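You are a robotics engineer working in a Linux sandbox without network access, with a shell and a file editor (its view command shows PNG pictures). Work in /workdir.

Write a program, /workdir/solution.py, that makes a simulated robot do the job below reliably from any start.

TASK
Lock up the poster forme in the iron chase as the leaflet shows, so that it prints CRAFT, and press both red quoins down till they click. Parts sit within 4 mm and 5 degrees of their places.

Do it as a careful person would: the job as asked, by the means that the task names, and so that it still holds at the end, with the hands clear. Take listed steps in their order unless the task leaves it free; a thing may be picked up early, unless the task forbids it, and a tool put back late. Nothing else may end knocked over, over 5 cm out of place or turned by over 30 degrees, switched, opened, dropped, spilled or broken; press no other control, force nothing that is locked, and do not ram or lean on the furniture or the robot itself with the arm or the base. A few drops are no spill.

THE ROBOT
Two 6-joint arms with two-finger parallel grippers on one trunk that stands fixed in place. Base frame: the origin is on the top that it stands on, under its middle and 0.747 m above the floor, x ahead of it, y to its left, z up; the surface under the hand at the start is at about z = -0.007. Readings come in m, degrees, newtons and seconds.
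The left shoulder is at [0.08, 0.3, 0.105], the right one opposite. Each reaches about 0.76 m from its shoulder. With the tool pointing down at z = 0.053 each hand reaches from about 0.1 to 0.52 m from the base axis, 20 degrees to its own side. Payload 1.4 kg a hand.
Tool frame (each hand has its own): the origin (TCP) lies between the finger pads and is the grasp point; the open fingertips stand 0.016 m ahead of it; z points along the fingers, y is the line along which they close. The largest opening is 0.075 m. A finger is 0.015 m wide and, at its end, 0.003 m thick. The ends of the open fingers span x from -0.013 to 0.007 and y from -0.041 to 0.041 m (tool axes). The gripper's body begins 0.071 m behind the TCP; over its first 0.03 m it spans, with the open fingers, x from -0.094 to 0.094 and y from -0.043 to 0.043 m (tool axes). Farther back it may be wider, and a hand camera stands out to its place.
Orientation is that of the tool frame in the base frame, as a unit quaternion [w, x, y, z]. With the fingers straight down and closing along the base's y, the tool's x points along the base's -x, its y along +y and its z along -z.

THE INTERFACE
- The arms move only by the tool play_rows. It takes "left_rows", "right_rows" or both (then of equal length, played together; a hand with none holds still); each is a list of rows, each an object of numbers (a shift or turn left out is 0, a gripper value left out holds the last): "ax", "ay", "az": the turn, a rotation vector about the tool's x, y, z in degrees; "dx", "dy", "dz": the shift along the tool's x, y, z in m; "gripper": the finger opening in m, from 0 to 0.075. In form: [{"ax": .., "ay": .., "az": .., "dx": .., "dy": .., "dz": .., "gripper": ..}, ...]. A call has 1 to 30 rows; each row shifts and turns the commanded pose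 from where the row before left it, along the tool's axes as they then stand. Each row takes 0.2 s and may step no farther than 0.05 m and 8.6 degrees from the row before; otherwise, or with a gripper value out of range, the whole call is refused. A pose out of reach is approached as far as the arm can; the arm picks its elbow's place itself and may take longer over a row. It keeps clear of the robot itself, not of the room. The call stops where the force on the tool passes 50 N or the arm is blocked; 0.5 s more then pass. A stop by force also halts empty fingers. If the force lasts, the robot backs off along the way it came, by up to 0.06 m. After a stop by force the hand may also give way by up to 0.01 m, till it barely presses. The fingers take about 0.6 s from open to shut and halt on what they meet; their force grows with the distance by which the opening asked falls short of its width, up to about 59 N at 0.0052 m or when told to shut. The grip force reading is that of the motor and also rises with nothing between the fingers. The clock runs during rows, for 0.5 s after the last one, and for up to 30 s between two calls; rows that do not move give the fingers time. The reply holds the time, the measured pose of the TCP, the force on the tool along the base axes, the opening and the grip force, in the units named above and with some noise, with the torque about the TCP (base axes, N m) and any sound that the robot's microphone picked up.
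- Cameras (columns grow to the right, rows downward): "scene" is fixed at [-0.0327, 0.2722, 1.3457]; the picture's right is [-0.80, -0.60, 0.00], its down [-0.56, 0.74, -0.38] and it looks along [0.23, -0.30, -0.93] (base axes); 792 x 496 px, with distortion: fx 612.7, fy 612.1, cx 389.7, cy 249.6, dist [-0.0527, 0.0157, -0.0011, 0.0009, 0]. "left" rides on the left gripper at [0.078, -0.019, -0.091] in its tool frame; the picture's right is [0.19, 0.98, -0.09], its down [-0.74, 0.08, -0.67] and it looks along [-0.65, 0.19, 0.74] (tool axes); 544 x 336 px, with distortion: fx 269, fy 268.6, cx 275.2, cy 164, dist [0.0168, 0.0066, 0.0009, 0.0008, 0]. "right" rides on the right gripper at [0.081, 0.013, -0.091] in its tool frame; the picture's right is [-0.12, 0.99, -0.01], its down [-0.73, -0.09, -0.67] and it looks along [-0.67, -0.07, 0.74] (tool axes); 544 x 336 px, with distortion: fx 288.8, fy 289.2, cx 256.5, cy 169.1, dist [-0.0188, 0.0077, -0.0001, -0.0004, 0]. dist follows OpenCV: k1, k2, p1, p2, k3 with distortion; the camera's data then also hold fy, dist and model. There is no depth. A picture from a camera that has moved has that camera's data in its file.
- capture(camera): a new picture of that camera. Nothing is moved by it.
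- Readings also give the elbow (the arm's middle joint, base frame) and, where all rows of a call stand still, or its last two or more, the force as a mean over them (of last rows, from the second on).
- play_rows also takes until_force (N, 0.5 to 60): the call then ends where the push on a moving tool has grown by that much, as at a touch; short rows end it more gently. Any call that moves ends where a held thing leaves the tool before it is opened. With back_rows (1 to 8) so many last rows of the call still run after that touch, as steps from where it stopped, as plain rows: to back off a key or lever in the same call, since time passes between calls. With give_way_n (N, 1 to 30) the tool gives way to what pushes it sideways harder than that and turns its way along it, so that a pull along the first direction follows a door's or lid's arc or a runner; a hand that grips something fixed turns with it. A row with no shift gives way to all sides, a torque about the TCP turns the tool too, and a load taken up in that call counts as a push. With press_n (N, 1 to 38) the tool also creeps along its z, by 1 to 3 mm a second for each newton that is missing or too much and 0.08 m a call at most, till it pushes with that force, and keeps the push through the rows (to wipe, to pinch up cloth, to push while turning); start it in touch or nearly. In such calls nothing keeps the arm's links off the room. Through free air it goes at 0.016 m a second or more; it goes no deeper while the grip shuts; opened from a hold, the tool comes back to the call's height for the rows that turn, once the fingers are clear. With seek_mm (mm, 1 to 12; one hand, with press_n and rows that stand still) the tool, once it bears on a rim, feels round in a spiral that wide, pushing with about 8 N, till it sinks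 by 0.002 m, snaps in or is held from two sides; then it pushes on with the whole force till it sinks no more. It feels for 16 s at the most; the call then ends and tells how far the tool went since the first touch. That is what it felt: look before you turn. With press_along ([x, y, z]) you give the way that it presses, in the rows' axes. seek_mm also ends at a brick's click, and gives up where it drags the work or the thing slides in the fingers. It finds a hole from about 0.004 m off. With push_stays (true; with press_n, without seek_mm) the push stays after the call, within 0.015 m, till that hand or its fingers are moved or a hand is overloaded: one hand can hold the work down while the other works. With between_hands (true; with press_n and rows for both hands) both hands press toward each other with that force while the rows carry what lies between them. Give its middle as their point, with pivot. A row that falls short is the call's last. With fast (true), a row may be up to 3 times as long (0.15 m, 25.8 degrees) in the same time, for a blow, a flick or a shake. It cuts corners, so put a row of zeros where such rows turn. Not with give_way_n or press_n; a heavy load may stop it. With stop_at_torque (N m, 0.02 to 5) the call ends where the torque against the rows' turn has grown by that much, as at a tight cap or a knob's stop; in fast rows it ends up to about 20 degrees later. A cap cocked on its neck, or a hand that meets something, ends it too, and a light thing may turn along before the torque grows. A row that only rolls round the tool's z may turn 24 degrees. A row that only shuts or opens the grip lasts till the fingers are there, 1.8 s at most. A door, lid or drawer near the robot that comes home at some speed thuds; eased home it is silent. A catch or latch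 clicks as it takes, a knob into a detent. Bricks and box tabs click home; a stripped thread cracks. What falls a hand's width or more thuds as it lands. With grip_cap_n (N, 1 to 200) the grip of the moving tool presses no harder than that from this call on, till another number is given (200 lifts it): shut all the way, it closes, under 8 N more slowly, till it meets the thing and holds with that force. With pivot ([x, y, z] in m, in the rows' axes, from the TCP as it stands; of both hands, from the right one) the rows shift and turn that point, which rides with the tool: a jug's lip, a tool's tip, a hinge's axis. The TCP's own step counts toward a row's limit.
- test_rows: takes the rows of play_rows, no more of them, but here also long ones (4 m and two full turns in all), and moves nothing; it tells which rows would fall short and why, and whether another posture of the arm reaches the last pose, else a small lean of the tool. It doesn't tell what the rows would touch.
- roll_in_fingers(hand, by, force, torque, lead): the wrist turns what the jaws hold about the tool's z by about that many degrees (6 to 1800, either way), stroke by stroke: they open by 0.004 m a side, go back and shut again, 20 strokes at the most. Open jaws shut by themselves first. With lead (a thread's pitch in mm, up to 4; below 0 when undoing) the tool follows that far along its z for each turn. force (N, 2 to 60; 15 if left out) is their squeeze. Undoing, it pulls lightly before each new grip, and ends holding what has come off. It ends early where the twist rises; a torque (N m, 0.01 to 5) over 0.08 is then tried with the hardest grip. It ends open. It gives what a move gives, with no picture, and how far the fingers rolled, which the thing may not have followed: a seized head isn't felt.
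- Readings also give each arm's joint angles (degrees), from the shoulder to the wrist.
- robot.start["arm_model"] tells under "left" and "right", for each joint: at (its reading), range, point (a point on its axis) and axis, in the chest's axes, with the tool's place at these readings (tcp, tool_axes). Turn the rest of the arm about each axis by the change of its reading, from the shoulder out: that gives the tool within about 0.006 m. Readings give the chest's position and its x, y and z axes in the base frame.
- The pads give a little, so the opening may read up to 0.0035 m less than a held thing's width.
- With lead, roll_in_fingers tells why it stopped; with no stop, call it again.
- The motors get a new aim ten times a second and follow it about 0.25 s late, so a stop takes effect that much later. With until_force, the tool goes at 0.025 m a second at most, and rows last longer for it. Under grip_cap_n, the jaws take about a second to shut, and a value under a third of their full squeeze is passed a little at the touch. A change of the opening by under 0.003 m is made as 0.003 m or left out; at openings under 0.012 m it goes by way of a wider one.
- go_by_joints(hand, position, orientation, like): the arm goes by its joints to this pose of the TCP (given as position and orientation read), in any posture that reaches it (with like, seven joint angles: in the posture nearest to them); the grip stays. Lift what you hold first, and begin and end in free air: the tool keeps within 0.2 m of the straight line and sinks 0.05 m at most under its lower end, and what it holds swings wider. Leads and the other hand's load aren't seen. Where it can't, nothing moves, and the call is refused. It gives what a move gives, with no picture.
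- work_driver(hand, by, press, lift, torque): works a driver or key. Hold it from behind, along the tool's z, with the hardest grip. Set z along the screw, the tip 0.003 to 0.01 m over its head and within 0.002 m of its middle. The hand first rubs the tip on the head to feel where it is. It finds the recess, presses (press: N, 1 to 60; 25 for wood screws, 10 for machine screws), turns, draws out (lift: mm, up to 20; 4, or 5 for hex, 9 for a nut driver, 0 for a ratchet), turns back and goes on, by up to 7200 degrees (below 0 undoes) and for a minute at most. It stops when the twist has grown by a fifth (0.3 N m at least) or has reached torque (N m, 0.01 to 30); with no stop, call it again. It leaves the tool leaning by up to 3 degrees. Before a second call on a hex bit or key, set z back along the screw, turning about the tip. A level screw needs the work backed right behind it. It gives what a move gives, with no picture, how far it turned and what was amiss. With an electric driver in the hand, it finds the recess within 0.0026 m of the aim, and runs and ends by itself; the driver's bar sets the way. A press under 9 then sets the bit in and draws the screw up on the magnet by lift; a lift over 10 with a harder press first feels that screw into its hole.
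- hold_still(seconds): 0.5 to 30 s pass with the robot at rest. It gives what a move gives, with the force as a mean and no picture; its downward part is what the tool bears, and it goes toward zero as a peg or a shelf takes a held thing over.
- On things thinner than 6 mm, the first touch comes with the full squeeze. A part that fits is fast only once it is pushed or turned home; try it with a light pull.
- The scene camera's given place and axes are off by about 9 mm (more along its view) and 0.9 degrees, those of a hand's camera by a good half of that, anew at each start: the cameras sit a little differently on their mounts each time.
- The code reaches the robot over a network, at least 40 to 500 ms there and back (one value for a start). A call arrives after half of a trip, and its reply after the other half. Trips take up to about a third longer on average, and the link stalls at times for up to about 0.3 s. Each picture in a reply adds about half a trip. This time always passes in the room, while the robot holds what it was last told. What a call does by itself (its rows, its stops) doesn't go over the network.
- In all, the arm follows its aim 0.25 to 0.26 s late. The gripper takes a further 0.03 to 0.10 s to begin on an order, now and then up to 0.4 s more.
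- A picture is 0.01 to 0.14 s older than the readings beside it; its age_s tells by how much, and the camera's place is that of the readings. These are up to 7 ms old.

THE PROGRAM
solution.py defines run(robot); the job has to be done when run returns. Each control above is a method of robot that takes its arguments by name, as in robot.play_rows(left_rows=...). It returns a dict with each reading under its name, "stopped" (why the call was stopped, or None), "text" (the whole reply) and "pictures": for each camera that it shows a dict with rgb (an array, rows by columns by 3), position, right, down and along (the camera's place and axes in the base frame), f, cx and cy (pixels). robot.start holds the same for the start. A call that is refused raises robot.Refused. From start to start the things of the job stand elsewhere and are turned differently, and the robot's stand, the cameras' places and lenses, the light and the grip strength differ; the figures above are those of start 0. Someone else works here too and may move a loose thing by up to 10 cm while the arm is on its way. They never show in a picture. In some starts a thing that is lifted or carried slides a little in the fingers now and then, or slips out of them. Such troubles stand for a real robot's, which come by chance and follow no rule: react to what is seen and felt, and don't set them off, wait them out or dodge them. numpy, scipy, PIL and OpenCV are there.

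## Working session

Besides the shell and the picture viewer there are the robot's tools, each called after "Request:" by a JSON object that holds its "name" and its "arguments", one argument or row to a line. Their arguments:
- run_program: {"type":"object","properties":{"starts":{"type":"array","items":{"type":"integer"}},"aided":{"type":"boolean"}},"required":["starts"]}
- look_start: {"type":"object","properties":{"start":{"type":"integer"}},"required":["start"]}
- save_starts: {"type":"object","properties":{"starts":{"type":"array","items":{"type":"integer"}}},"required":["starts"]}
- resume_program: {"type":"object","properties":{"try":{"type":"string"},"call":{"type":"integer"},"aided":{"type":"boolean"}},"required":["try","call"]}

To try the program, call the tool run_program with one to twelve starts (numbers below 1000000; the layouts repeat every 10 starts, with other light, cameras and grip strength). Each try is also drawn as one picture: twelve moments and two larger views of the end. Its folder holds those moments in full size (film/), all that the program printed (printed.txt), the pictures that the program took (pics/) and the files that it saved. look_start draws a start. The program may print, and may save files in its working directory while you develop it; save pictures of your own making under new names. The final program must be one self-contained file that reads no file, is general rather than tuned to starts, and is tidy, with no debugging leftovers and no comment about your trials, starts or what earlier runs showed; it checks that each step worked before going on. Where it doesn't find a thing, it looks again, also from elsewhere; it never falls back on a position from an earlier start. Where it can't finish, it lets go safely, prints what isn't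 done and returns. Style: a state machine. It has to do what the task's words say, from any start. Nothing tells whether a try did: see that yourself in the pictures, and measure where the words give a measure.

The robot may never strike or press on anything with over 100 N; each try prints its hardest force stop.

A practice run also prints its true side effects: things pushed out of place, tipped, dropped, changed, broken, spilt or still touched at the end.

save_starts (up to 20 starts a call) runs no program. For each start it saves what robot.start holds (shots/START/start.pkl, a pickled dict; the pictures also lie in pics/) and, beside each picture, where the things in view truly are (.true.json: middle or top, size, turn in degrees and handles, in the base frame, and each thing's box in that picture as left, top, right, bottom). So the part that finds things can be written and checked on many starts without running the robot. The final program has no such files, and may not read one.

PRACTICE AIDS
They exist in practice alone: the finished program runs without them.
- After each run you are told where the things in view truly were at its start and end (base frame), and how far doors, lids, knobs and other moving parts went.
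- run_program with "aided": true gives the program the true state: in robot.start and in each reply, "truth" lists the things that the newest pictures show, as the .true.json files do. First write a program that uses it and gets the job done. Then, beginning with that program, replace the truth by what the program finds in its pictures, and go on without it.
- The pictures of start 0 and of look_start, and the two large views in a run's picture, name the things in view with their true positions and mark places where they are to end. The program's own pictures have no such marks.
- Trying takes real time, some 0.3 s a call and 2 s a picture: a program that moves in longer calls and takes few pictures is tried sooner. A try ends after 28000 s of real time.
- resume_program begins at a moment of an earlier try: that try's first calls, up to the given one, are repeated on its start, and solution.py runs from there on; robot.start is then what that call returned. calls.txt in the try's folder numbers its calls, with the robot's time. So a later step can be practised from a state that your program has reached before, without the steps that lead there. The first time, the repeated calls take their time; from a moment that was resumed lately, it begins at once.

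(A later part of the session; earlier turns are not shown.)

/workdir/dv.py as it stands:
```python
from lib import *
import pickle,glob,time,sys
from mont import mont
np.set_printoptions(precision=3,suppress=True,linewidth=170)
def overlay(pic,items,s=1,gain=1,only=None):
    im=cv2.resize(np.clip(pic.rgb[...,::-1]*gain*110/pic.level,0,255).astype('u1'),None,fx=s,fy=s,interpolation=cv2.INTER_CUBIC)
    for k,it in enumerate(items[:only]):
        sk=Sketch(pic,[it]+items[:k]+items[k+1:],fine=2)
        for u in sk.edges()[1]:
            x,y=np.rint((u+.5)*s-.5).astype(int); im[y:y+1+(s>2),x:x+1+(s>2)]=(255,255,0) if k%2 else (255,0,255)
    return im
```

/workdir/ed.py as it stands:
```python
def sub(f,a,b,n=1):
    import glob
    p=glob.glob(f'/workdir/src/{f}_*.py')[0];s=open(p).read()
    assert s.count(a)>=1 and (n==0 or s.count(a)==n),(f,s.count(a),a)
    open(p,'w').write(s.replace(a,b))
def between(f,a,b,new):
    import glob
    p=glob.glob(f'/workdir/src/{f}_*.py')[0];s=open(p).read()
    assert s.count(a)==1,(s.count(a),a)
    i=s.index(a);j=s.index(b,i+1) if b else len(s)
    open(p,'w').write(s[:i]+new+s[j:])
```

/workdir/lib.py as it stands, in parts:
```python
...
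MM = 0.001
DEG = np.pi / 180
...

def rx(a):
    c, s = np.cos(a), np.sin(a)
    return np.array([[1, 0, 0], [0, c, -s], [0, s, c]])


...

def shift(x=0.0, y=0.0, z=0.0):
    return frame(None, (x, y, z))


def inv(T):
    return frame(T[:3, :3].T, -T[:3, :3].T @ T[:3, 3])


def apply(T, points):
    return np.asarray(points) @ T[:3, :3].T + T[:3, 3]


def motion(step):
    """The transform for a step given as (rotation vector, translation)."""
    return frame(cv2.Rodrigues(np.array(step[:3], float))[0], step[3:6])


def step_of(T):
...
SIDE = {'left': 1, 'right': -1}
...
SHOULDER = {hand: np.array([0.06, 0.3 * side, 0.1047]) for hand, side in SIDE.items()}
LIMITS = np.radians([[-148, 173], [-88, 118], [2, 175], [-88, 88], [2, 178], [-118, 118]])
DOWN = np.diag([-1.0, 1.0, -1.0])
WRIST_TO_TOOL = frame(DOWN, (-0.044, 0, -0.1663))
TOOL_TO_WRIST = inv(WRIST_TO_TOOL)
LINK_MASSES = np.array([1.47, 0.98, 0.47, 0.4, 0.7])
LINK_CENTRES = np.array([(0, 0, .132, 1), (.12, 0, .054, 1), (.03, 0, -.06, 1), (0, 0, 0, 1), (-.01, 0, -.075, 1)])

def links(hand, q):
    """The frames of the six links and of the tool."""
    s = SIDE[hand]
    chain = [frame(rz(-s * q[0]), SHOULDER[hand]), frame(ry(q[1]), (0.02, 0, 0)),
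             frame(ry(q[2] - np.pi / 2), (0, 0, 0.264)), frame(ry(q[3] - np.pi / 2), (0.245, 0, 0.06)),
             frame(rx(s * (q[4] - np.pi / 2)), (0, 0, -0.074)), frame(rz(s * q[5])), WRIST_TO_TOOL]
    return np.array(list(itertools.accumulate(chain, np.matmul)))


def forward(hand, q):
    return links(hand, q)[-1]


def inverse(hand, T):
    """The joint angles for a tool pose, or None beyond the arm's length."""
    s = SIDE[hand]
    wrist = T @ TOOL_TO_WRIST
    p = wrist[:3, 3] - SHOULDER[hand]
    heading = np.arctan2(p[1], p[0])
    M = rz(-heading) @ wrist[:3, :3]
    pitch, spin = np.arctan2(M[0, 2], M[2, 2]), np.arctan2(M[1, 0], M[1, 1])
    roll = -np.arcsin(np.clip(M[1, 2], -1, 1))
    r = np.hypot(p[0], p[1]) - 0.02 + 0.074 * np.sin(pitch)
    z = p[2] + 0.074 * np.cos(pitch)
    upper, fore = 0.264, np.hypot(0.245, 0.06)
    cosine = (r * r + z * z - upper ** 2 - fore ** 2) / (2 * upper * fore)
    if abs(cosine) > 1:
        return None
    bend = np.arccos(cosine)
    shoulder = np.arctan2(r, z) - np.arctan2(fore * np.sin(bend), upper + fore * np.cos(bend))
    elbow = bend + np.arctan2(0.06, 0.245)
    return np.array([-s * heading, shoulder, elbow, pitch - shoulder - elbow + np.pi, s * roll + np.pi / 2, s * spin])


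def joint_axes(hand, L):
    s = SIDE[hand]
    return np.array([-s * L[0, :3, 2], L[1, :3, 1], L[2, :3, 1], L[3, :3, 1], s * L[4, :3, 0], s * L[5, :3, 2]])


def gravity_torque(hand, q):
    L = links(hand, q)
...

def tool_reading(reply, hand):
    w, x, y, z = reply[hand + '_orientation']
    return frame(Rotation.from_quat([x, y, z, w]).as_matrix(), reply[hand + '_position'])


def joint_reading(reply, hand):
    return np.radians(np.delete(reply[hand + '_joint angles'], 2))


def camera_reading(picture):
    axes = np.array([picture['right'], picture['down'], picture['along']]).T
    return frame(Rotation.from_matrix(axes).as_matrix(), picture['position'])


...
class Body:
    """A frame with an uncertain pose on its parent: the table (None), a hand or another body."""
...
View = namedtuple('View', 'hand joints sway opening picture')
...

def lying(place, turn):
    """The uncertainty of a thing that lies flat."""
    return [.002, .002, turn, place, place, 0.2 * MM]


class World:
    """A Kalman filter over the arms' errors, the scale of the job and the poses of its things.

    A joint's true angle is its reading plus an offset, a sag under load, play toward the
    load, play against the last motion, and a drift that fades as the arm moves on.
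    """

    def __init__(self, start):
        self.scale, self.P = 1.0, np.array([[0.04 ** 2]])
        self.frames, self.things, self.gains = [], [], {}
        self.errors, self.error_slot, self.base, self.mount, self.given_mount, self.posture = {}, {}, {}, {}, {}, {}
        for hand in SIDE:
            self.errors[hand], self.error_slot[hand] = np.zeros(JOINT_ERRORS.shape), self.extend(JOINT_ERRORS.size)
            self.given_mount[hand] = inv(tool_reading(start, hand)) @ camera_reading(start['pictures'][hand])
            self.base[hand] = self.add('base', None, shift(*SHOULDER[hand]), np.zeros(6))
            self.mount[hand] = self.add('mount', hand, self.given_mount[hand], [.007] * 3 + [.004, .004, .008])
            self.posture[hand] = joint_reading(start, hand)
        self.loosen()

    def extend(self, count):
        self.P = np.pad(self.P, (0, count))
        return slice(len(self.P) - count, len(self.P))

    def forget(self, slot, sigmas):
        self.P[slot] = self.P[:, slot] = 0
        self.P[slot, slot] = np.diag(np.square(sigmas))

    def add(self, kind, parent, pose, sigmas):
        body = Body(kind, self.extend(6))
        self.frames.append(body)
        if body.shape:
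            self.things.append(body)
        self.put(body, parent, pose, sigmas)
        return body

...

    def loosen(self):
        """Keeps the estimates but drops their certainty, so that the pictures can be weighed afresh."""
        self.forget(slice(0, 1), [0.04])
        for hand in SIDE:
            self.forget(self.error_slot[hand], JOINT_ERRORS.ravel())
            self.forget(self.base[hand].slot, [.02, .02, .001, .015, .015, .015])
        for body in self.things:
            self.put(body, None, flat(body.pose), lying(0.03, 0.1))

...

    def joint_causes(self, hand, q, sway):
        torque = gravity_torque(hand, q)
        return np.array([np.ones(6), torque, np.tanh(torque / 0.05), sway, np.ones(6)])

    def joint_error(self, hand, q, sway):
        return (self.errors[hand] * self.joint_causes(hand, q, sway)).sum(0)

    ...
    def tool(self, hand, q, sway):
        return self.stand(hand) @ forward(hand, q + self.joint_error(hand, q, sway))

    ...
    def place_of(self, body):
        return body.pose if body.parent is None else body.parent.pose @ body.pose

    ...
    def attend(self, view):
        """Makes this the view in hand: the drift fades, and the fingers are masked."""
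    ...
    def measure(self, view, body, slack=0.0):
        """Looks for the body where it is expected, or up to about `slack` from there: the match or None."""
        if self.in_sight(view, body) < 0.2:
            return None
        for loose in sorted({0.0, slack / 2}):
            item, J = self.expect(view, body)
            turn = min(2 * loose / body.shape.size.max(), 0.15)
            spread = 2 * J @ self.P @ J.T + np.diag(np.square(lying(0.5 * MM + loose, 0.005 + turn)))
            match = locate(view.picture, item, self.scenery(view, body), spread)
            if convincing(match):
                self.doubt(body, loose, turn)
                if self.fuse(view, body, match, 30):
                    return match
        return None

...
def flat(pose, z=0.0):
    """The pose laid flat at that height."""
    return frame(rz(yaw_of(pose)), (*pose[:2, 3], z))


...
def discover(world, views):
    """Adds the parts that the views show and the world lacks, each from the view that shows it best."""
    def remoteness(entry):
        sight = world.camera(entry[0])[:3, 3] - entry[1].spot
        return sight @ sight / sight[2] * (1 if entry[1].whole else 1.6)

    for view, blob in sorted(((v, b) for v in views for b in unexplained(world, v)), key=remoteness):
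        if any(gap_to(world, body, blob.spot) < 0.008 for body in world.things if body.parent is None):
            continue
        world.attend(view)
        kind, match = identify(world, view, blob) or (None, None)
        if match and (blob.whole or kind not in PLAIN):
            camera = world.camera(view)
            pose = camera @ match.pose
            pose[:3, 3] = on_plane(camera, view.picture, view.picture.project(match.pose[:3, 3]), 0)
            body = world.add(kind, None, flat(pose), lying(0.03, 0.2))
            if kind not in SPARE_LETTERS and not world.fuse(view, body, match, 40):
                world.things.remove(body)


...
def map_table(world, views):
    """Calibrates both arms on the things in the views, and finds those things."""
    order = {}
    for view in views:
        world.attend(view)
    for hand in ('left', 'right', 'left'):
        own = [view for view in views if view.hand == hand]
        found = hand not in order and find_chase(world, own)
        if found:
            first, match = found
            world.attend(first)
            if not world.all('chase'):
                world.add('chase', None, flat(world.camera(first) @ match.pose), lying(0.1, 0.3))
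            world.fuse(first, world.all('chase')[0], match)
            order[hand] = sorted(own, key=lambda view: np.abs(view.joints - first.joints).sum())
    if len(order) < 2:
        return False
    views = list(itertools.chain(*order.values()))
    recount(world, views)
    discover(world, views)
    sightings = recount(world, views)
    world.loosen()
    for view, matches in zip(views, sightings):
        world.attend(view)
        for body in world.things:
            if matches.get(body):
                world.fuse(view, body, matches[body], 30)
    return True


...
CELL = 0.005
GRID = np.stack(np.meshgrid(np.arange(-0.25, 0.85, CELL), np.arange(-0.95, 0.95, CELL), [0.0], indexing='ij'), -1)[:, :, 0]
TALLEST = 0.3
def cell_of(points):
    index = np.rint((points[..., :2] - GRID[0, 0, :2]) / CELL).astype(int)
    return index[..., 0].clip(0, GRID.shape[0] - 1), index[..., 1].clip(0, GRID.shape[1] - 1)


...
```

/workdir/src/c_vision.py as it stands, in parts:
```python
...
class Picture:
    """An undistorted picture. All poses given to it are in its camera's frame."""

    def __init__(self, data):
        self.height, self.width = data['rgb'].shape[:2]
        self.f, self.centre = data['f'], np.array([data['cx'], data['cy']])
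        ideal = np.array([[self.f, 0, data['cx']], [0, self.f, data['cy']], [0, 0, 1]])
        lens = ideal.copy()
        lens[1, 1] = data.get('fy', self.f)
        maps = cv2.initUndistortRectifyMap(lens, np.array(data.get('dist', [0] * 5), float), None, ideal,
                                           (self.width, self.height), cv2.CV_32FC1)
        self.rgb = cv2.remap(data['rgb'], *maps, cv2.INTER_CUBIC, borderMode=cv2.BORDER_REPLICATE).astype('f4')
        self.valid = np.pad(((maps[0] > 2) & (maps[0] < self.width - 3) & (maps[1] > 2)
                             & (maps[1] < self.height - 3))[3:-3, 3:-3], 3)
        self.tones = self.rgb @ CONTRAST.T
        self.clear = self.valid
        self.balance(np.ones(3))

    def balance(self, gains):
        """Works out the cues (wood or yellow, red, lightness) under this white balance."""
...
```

```bash
cd /workdir && df -h . | tail -1 && export OMP_NUM_THREADS=1 OPENBLAS_NUM_THREADS=1 && python3 - <<'E'
from ed import *
between('a','def rx(a)','def shift(','''def rotation(axis, angle):
    """A rotation matrix about the x, y or z axis (0, 1, 2). Like most of this section it takes arrays too."""
    i, j = (axis + 1) % 3, (axis + 2) % 3
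    R = np.zeros(np.shape(angle) + (3, 3))
    R[..., axis, axis] = 1
    R[..., i, i] = R[..., j, j] = np.cos(angle)
    R[..., j, i] = np.sin(angle)
    R[..., i, j] = -R[..., j, i]
    return R


rx, ry, rz = (functools.partial(rotation, axis) for axis in range(3))


def frame(R=np.eye(3), p=(0, 0, 0)):
    T = np.zeros(np.broadcast_shapes(R.shape[:-2], np.shape(p)[:-1]) + (4, 4))
    T[..., :3, :3], T[..., :3, 3], T[..., 3, 3] = R, p, 1
    return T


''')
sub('a','return frame(None, (x, y, z))','return frame(p=(x, y, z))')
sub('a','    return frame(T[:3, :3].T, -T[:3, :3].T @ T[:3, 3])\n','    return np.linalg.inv(T)\n')
between('a','def links(','def tool_reading','''def links(hand, q):
    """The frames of the six links and of the tool."""
    s, q = SIDE[hand], np.moveaxis(q, -1, 0)
    chain = [frame(rz(-s * q[0]), SHOULDER[hand]), frame(ry(q[1]), (0.02, 0, 0)),
             frame(ry(q[2] - np.pi / 2), (0, 0, 0.264)), frame(ry(q[3] - np.pi / 2), (0.245, 0, 0.06)),
             frame(rx(s * (q[4] - np.pi / 2)), (0, 0, -0.074)), frame(rz(s * q[5])), WRIST_TO_TOOL]
    return np.stack(list(itertools.accumulate(chain, np.matmul)), -3)


def forward(hand, q):
    return links(hand, q)[..., -1, :, :]


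def inverse(hand, T):
    """The joint angles for a tool pose. Beyond the arm's length the elbow comes out straight."""
    s = SIDE[hand]
    wrist = T @ TOOL_TO_WRIST
    x, y, z = np.moveaxis(wrist[..., :3, 3] - SHOULDER[hand], -1, 0)
    heading = np.arctan2(y, x)
    M = rz(-heading) @ wrist[..., :3, :3]
    pitch, spin = np.arctan2(M[..., 0, 2], M[..., 2, 2]), np.arctan2(M[..., 1, 0], M[..., 1, 1])
    roll = -np.arcsin(np.clip(M[..., 1, 2], -1, 1))
    r, z = np.hypot(x, y) - 0.02 + 0.074 * np.sin(pitch), z + 0.074 * np.cos(pitch)
    upper, fore = 0.264, np.hypot(0.245, 0.06)
    bend = np.arccos(np.clip((r * r + z * z - upper ** 2 - fore ** 2) / (2 * upper * fore), -1, 1))
    shoulder = np.arctan2(r, z) - np.arctan2(fore * np.sin(bend), upper + fore * np.cos(bend))
    elbow = bend + np.arctan2(0.06, 0.245)
    return np.stack([-s * heading, shoulder, elbow, pitch - shoulder - elbow + np.pi, s * roll + np.pi / 2, s * spin], -1)


def joint_axes(hand, L):
    s = SIDE[hand]
    return np.stack([sign * L[..., k, :3, axis] for k, (sign, axis) in
                     enumerate([(-s, 2), (1, 1), (1, 1), (1, 1), (s, 0), (s, 2)])], -2)


def gravity_torque(hand, q):
    L = links(hand, q)
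    axes = joint_axes(hand, L)
    centres = (L[..., 1:6, :3, :] @ LINK_CENTRES[..., None])[..., 0]
    carried = LINK_MASSES * (np.arange(1, 6) >= np.arange(6)[:, None])
    moment = carried @ centres - carried.sum(1)[:, None] * L[..., :6, :3, 3]
    return 9.81 * (moment[..., 0] * axes[..., 1] - moment[..., 1] * axes[..., 0])


''')
sub('d',"return np.array([np.ones(6), torque, np.tanh(torque / 0.05), sway, np.ones(6)])","return np.stack(np.broadcast_arrays(1, torque, np.tanh(torque / 0.05), sway, 1), -2)")
sub('d',"self.joint_causes(hand, q, sway)).sum(0)","self.joint_causes(hand, q, sway)).sum(-2)")
between('d','def lying(','class World','''def looseness(body, place, turn):
    """The covariance of a body that slides and turns on what carries it: a top, or the finger pads."""
    normal = body.pose[1 if body.parent in SIDE else 2, :3]
    spread = np.zeros((6, 6))
    spread[:3, :3] = turn ** 2 * np.outer(normal, normal)
    spread[3:, 3:] = place ** 2 * (np.eye(3) - np.outer(normal, normal))
    return spread


''')
sub('d',"""            self.base[hand] = self.add('base', None, shift(*SHOULDER[hand]), np.zeros(6))
            self.mount[hand] = self.add('mount', hand, self.given_mount[hand], [.007] * 3 + [.004, .004, .008])
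""","""            self.base[hand] = self.add('base', None, shift(*SHOULDER[hand]))
            self.mount[hand] = self.add('mount', hand, self.given_mount[hand])
            self.forget(self.mount[hand].slot, [.007, .007, .007, .004, .004, .008])
""")
between('d','    def add(self','    def loosen','''    def add(self, kind, parent, pose):
        body = Body(kind, self.extend(6))
        self.frames.append(body)
        if body.shape:
            self.things.append(body)
        self.put(body, parent, pose, 0.05, 0.2)
        return body

    def put(self, body, parent, pose, place, turn):
        body.parent, body.pose = parent, pose
        self.forget(body.slot, np.repeat([.015, 0.7 * MM] if parent in SIDE else [.002, 0.2 * MM], 3))
        self.doubt(body, place, turn)

    def doubt(self, body, place, turn):
        self.P[body.slot, body.slot] += looseness(body, place, turn)

    def vagueness(self, body):
        return np.sqrt(np.diag(self.P)[body.slot][3:].max())

''')
sub('d',"flat(body.pose), lying(0.03, 0.1))","flat(body.pose), 0.03, 0.1)")
sub('d',"np.diag(np.square(lying(0.5 * MM + loose, 0.005 + turn)))","looseness(body, 0.5 * MM + loose, 0.005 + turn)")
sub('d',", lying(0.03, 0.2))",")")
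sub('d',", lying(0.1, 0.3))",")")
sub('d',"    def joint_causes","""    def on(self, parent):
        return [body for body in self.things if body.parent == parent]

    def joint_causes""")
E
cat > src/e_plan.py <<'E'


# ------------------------------------------------------------------ planning

def both_sides(balls):
    return np.array([(x, side * y, z, radius) for x, y, z, radius in balls for side in (1, -1)]) * MM


# Balls (x, y, z, radius) in tool axes; those of the fingers ride outward with the opening.
FINGER_BALLS = both_sides([(2.5, 1.5, 13, 2), (-6, 1.5, 13, 2), (3, 2.5, 0, 2.5), (-17, 2.5, 0, 2.5), (2, 3.5, -13, 3.5),
                           (-28, 3.5, -13, 3.5), (-2, 8, -35, 8), (-38, 8, -35, 8), (-5, 12, -58, 14), (-50, 12, -58, 14)])
HAND_BALLS = both_sides([(-3, 45, -75, 16), (-70, 20, -85, 25), (-14, 20, -85, 22), (-46, 0, -129, 30),
                         (72, 12, -110, 24), (36, 3, -125, 18), (-44, 0, -170, 33)])
# The balls that the robot itself keeps off its own body, roughly.
GUARD_BALLS = both_sides([(0, 42, 12, 13), (-3, 59, -61, 16), (-76, 46, -42, 26), (-70, 20, -80, 25),
                          (69, 15, -117, 19), (36, 3, -128, 18)])
MOTOR_BALLS = np.array([(52, 0, -50, 37), (0, 0, 0, 40)]) * MM
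LEVELS = np.array([.02, .03, .045, .06, .09, .12, .15, .21, TALLEST])
HOVER = 0.045
Grasp = namedtuple('Grasp', 'hand approach hold width cost')


def centres(frames, balls):
    return np.swapaxes(frames[..., :3, :3] @ balls[:, :3].T, -1, -2) + frames[..., None, :3, 3]


def to_segment(points, a, b):
    along = np.subtract(b, a)
    t = np.clip(((points - a) * along).sum(-1) / (along * along).sum(-1), 0, 1)
    return np.linalg.norm(points - a - t[..., None] * along, axis=-1)


def shortfall(gap, wanted):
    return np.maximum(1 - gap / wanted, 0) ** 2


def body_gap(hand, q):
    """The gap between the hand and the robot's own column, upper arm and mast."""
    L = links(hand, q)
    points = np.concatenate([centres(L[..., 6, :, :], GUARD_BALLS), centres(L[..., 3, :, :], MOTOR_BALLS)], -2)
    upper = centres(L[..., 1, :, :], np.array([(.019, 0, 0), (.01, 0, .264), (0, .035, 0), (0, -.035, 0)]))
    gaps = [to_segment(points, SHOULDER[hand] * (1, 1, 0), SHOULDER[hand] * (1, 1, 0.8)) - 0.045,
            to_segment(points, upper[..., 0:1, :], upper[..., 1:2, :]) - 0.042,
            to_segment(points, upper[..., 2:3, :], upper[..., 3:4, :]) - 0.036,
            to_segment(points, (-.011, 0, 0), (-.063, 0, 0.8)) - 0.026, to_segment(points, (0, 0, 0), (0, 0, .032)) - 0.044]
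    return (np.min(gaps, 0) - np.r_[GUARD_BALLS[:, 3], MOTOR_BALLS[:, 3]]).min(-1)


class Planner:
    """Rates tool poses by reach and clearance, and finds grasps, free spots and paths."""

    def __init__(self, world):
        self.world = world
        self.set_obstacles(np.zeros(GRID.shape[:2]))

    def set_obstacles(self, heights):
        for hand in SIDE:
            x, y, _ = np.moveaxis(apply(inv(self.world.stand(hand)), GRID), -1, 0)
            heights = np.where((x < 0.13) & (np.abs(y) < 0.44), np.minimum(heights, 0.02), heights)
        layers = [heights > below + MM for below in np.r_[0, LEVELS[:-1]]]
        self.distances = np.dstack([(ndimage.distance_transform_edt(~layer) - ndimage.distance_transform_edt(layer))
                                    if layer.any() else np.full(layer.shape, 200) for layer in layers]).astype('f4') * CELL

    def obstacle_gap(self, points):
        beside, above = self.distances[cell_of(points)], np.float32(points[..., 2:] - LEVELS)
        outside = np.hypot(np.maximum(beside, 0), np.maximum(above, 0))
        return (outside + np.minimum(np.maximum(beside, above), 0)).min(-1)

    def thing_gap(self, points, ignore):
        gap = np.ones(points.shape[:-1])
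        for body in self.world.things:
            if body not in ignore and body.parent not in SIDE:
                half = body.shape.size * self.world.scale / 2
                local = np.abs(apply(inv(self.world.place_of(body)), points) - (0, 0, half[2])) - half
                gap = np.minimum(gap, np.linalg.norm(np.maximum(local, 0), axis=-1) + np.minimum(local.max(-1), 0))
        return gap

    def strain(self, hand, poses, opening, ignore=(), load=None, room=4 * MM):
        """A cost for each tool pose: about 0 if easy, over 5 if tight, infinite if out of reach."""
        world, cost = self.world, np.full(poses.shape[:-2], np.inf)
        true = inverse(hand, inv(world.stand(hand)) @ poses)
        read = true - world.joint_error(hand, true, 0)
        margin = np.minimum(np.minimum(true, read) - LIMITS[:, 0], LIMITS[:, 1] - np.maximum(true, read)).min(-1)
        able = margin > 2 * DEG
        poses, true, read = poses[able], true[able], read[able]
        fingers = FINGER_BALLS + np.sign(FINGER_BALLS) * (0, opening / 2, 0, 0)
        if load:
            fingers = np.vstack([fingers, np.pad(apply(load.pose, load.shape.points[::12] * world.scale), ((0, 0), (0, 1)))])
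        tips, palm = centres(poses, fingers), centres(poses, HAND_BALLS)
        motors = centres(world.stand(hand) @ links(hand, true)[..., 3, :, :], MOTOR_BALLS)
        near = np.minimum(self.thing_gap(tips, ignore), self.obstacle_gap(tips) - 3 * MM) - fingers[:, 3]
        low = np.minimum(self.thing_gap(palm, ()), palm[..., 2]) - HAND_BALLS[:, 3]
        far = self.obstacle_gap(np.concatenate([palm, motors], -2)) - np.r_[HAND_BALLS[:, 3], MOTOR_BALLS[:, 3]]
        own = np.minimum(body_gap(hand, read), body_gap(hand, true) + 8 * MM)
        cost[able] = (2 * shortfall(margin[able], 12 * DEG) + 8 * shortfall(near.min(-1), room)
                      + 10 * shortfall(low.min(-1), 10 * MM) + 4 * shortfall(far.min(-1), 25 * MM)
                      + 4 * shortfall(own, 18 * MM))
        return cost

    def visit(self, hand, poses, opening, ignore=()):
        """The cost of coming down to each pose from above."""
        return np.maximum(self.strain(hand, poses, opening, ignore),
                          self.strain(hand, shift(z=HOVER) @ poses, opening, ignore))

    def grasps(self, body):
        """The ways to take a lying body: tool poses in its frame, before and after the fingers close."""
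        size = body.shape.size * self.world.scale
        up = int(np.argmax(np.abs(body.pose[2, :3])))
        down = -np.sign(body.pose[2, up]) * np.eye(3)[up]
        bite = {'strip': 9, 'quoin': 8}.get(body.kind.split()[-1], 14) * MM
        for across in (axis for axis in range(3) if axis != up and size[axis] < 0.06):
            length = size[3 - up - across]
            offsets = (0,) if length < 0.08 else (0, -0.15, 0.15, -0.3, 0.3)
            for sign, pitch, roll, offset in itertools.product((1, -1), range(-32, 33, 8), (0, -12, 12), offsets):
                closing = sign * np.eye(3)[across]
                upright = frame(np.array([np.cross(closing, down), closing, down]).T, (0, 0, size[2] / 2))
                tip = upright @ shift(offset * length, 0, bite - size[up] / 2 - abs(pitch) * 0.05 * MM)
                hold = tip @ frame(ry(pitch * DEG)) @ TIP_TO_TOOL
                approach = tip @ frame(rx(roll * DEG) @ ry(pitch * DEG)) @ TIP_TO_TOOL
                cost = (pitch / 20) ** 2 + (offset / 0.17) ** 2 + (2.5 + 60 * size[across]) * bool(roll)
                yield Grasp(None, approach, hold, size[across], cost)

    def rated(self, grasps, pose, ignore, field):
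        """The grasps, for either hand, that reach a body at this pose, with that cost added."""
        rated = []
        for hand, width in itertools.product(SIDE, {grasp.width for grasp in grasps}):
            some = [g for g in grasps if g.hand in (None, hand) and g.width == width]
            if some:
                costs = self.visit(hand, pose @ np.array([getattr(g, field) for g in some]), width + GAPE, ignore)
                rated += [g._replace(hand=hand, cost=g.cost + c) for g, c in zip(some, costs) if c < 60]
        return sorted(rated, key=lambda grasp: grasp.cost)

    def free_spots(self, body):
        """Poses in which the body could lie on the table with room all round."""
        x, y, yaw = np.mgrid[0.13:0.47:0.025, -0.55:0.56:0.025, 0:2 * np.pi:np.pi / 8].reshape(3, -1)
        spots = frame(rz(yaw), np.c_[x, y, 0 * x])
        half = body.shape.size * self.world.scale / 2
        outline = np.array(list(itertools.product(np.linspace(-1, 1, 3 + int(half[0] / 0.012)), (-1, 0, 1), [0.1]))) * half
        points = centres(spots, outline)
        gap = np.minimum(self.thing_gap(points, [body]), self.obstacle_gap(points) - 8 * MM).min(-1)
        return spots[gap > 12 * MM], 2 * shortfall(gap[gap > 12 * MM], 30 * MM)

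    def relays(self, body, start, firsts, seconds, goal):
        """For each first grasp, the best spot to set the body down for one of the second grasps."""
        spots, costs = self.free_spots(body)
        way = sum(np.linalg.norm(spots[:, :2, 3] - end[:2, 3], axis=1) for end in (start, goal))
        keep = np.argsort(costs + 4 * way)[:2500]
        spots, costs = spots[keep], (costs + 4 * way)[keep]
        costs = costs + np.min([g.cost + self.visit(g.hand, spots @ g.hold, g.width + GAPE, [body]) for g in seconds], 0)
        spots, costs = spots[costs < 60], costs[costs < 60]
        for grasp in firsts if len(spots) else ():
            total = grasp.cost + costs + self.visit(grasp.hand, spots @ grasp.hold, grasp.width + GAPE, [body])
            if total.min() < np.inf:
                yield grasp._replace(cost=total.min()), spots[total.argmin()]

    def paths(self, hand, start, goal, opening, load):
        """Ways between two tool poses, as lists of poses, the clearest first."""
        stand, random = self.world.stand(hand), np.random.default_rng(0)
        ends = inverse(hand, inv(stand) @ np.array([start, goal]))
        count = 3 + int(np.abs(ends[1] - ends[0]).max() / (15 * DEG))
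        blend = np.array([np.interp(np.linspace(0, 3, 3 * count + 1), range(4), row) for row in np.eye(4)]).T
        straight = np.linspace(ends[0], ends[1], 4)
        for scatter, tries in ((0, 1), (1, 250)):
            knots = np.tile(straight, (tries, 1, 1))
            size = scatter * random.uniform(0.2, 1, (tries, 1, 1))
            noise = random.normal(size=(tries, 1, 6)) + 0.6 * random.normal(size=(tries, 2, 6))
            knots[:, 1:3] += size * noise @ DETOURS
            heights = np.tile(np.linspace(start[2, 3], goal[2, 3], 4), (tries, 1))
            heights[:, 1:3] += size[:, 0] * random.uniform(0, 0.09, (tries, 1))
            poses = stand @ forward(hand, blend @ knots)
            if max(start[2, 3], goal[2, 3]) < 0.15:
                poses[..., 2, 3] = heights @ blend.T
            strain = self.strain(hand, poses, opening, (), load, 12 * MM)
            excess = np.maximum(strain - np.minimum(np.maximum(strain[:, :1], strain[:, -1:]), 100), 0).max(1)
            costs = excess + strain[:, 1:-1].mean(1) + size[:, 0, 0]
            for k in np.argsort(costs)[:6]:
                if costs[k] < np.inf and excess[k] < (15 if scatter else 0.5):
                    yield poses[k, 1:]


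TIP_TO_TOOL = shift(1.6 * MM, 0, -15.3 * MM)
GAPE = 18 * MM
DETOURS = np.radians([[15, 0, 0, 0, 0, 0], [0, -22, 28, -6, 0, 0], [0, -10, 0, 0, 0, 0],
                      [0, 0, 0, 12, 0, 0], [0, 0, 0, 0, 8, 0], [0, 0, 0, 0, 0, 40]])
E
python3 - <<'E'
from ed import *
sub('a','[2, 175], [-88, 88]','[24, 175], [-88, 88]')
E
cat > src/f_arm.py <<'E'


# ---------------------------------------------------------------------- arms

class Setback(Exception):
    """A step did not go as planned."""


class Arm:
    """One arm, moved to true poses over the table in spite of its errors and its friction."""

    def __init__(self, robot, hand, world, planner):
        self.robot, self.hand, self.world, self.planner = robot, hand, world, planner
        self.joints, self.sway = joint_reading(robot.start, hand), np.zeros(6)
        self.lag = np.outer((-1, 1), np.radians([.25, .5, .55, .33, .33, .33]))
        self.command, self.sounds = None, []
        self.absorb(robot.start)

    @property
    def pose(self):
        return self.world.tool(self.hand, self.joints, self.sway)

    @property
    def load(self):
        return next(iter(self.world.on(self.hand)), None)

    def absorb(self, reply):
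        joints = inverse(self.hand, tool_reading(reply, self.hand))
        self.sway = np.clip(self.sway + (joints - self.joints) / (0.3 * DEG), -1, 1)
        self.joints, self.opening, self.reply = joints, reply[self.hand + '_opening'], reply

    def anchor(self):
        """Makes the commanded pose known again by commanding the pose that the arm is in."""
        self.command = forward(self.hand, self.joints)
        x, y, z, w = Rotation.from_matrix(self.command[:3, :3]).as_quat().tolist()
        try:
            self.absorb(self.robot.go_by_joints(hand=self.hand, position=self.command[:3, 3].tolist(), orientation=[w, x, y, z],
                                                like=np.insert(np.degrees(self.joints), 2, 0).tolist()))
        except self.robot.Refused:
            pass

    def rows(self, postures, pace):
        """Rows through these commanded joint angles, `pace` long and easing out, and the poses after each."""
        if self.command is None:
            self.anchor()
        knots = np.vstack([inverse(self.hand, self.command), postures])
        poses = forward(self.hand, knots)
        steps = np.array([step_of(T) for T in inv(poses[:-1]) @ poses[1:]])
        lengths = np.max([np.linalg.norm(steps[:, 3:], axis=1) / pace, np.linalg.norm(steps[:, :3], axis=1) / (6 * DEG),
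                          np.abs(np.diff(knots, axis=0)).max(1) / (6 * DEG)], 0)
        marks = np.r_[0, np.cumsum(lengths + 1e-6)]
        count = int(np.ceil(marks[-1])) + (2 if marks[-1] > 1 else 0)
        speeds = np.minimum(np.minimum(np.arange(1, count + 1) * 0.5, np.arange(count, 0, -1) ** 2 * 0.13), 1)
        times = np.cumsum(speeds) / speeds.sum() * marks[-1]
        poses = forward(self.hand, np.array([np.interp(times, marks, column) for column in knots.T]).T)
        steps = [step_of(inv(a) @ b) / np.repeat([DEG, 1], 3) for a, b in zip([self.command, *poses], poses)]
        return [dict(zip(('ax', 'ay', 'az', 'dx', 'dy', 'dz'), step.tolist())) for step in steps], poses

    def play(self, rows, **options):
        self.absorb(self.robot.play_rows(**{self.hand + '_rows': rows}, **options))
        self.sounds += [self.reply['text']] * ('click' in self.reply['text'].lower())
        if self.reply['stopped'] or options:
            self.command = None
        if self.reply['stopped'] and not options:
            raise Setback(f"the {self.hand} arm stopped: {self.reply['stopped']}")

    def drive(self, postures, pace=0.035, opening=None):
        rows, poses = self.rows(postures, pace)
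        if opening is not None:
            rows[0]['gripper'] = float(min(opening, 0.075))
        before = self.joints
        for k in range(0, len(rows), 29):
            self.play(rows[k:k + 29] + [{}])
            self.command = poses[:k + 29][-1]
        sure = (np.abs(self.joints - before) > 0.15 * DEG) & (np.abs(self.sway) > 0.5)
        side, trail = (self.sway > 0).astype(int)[sure], (np.atleast_2d(postures)[-1] - self.joints)[sure]
        self.lag[side, sure] += 0.25 * np.clip(trail - self.lag[side, sure], -0.4 * DEG, 0.4 * DEG)

    def readings_for(self, poses):
        """The joint readings along a way through these true poses, and each joint's sense of motion."""
        true = inverse(self.hand, inv(self.world.stand(self.hand)) @ np.array([self.pose, *poses]))
        sway = np.array(list(itertools.accumulate(np.diff(true, axis=0) / (0.15 * DEG),
                                                  lambda a, b: np.clip(a + b, -1, 1), initial=self.sway)))
        return (true - self.world.joint_error(self.hand, true, sway))[1:], sway[1:]

    def commands_for(self, poses):
        joints, sway = self.readings_for(poses)
        return joints + self.lag.mean(0) + sway * np.diff(self.lag, axis=0) / 2

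    def allows(self, poses):
        rows = self.rows(self.commands_for(poses), 0.04)[1]
        ends = rows[np.unique(np.linspace(0, len(rows) - 1, 30).round().astype(int))]
        steps = [step_of(inv(a) @ b) / np.repeat([DEG, 1], 3) for a, b in zip([self.command, *ends], ends)]
        rows = [dict(zip(('ax', 'ay', 'az', 'dx', 'dy', 'dz'), step.tolist())) for step in steps]
        return 'short' not in self.robot.test_rows(**{self.hand + '_rows': rows})['text']

    def way_to(self, goal, opening, then=()):
        """A clear way to the goal, from which the arm can go on through `then`; None if there is none."""
        ways = self.planner.paths(self.hand, self.pose, goal, max(opening or 0, self.opening), self.load)
        return next((way for way in ways if self.allows([*way, *then])), None)

    def travel(self, goal, opening=None):
        way = self.way_to(goal, opening)
        if way is None:
            raise Setback(f'the {self.hand} arm has no clear way')
        self.drive(self.commands_for(way), 0.025 if self.load else 0.035, opening)

    def miss(self, goal):
        step = step_of(inv(goal) @ self.pose)
        return np.hypot(np.linalg.norm(step[3:]), 0.06 * np.linalg.norm(step[:3]))

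    def slide(self, goal, pace=0.01, within=np.inf, opening=None):
        """Goes straight to the goal, then corrects until the tool is `within` reach of it."""
        start = self.pose
        step = step_of(inv(start) @ goal)
        self.drive(self.commands_for([start @ motion(step * t) for t in (0.05, 0.3, 0.6, 1)]), pace, opening)
        for _ in range(5):
            if self.miss(goal) < within:
                break
            aim = inverse(self.hand, self.command)
            fresh, error = self.commands_for([goal])[0], self.readings_for([goal])[0][0] - self.joints
            self.drive([np.where(error * (aim - self.joints) > 0, aim + error, fresh)], 0.002)

    def lift(self, height=HOVER):
        self.slide(shift(z=height) @ self.pose, 0.012)

    def grip(self, opening):
        self.play([{'gripper': float(min(opening, 0.075))}, {}, {}])

    def look(self):
        data = self.robot.capture(camera=self.hand)['pictures'][self.hand]
        joints = inverse(self.hand, camera_reading(data) @ inv(self.world.given_mount[self.hand]))
        view = View(self.hand, joints, self.sway, self.opening, Picture(data, self.world.gains[self.hand]))
        self.world.attend(view)
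        return view
E
python3 - <<'E'
from ed import *
sub('c',"    def __init__(self, data):","    def __init__(self, data, gains=(1, 1, 1)):")
sub('c',"self.balance(np.ones(3))","self.balance(gains)")
sub('d',"self.gains = [], [], {}","self.gains = [], [], {hand: np.ones(3) for hand in SIDE}")
E
```

```text
/dev/vda        252G  2.1G   80G   3% /
```

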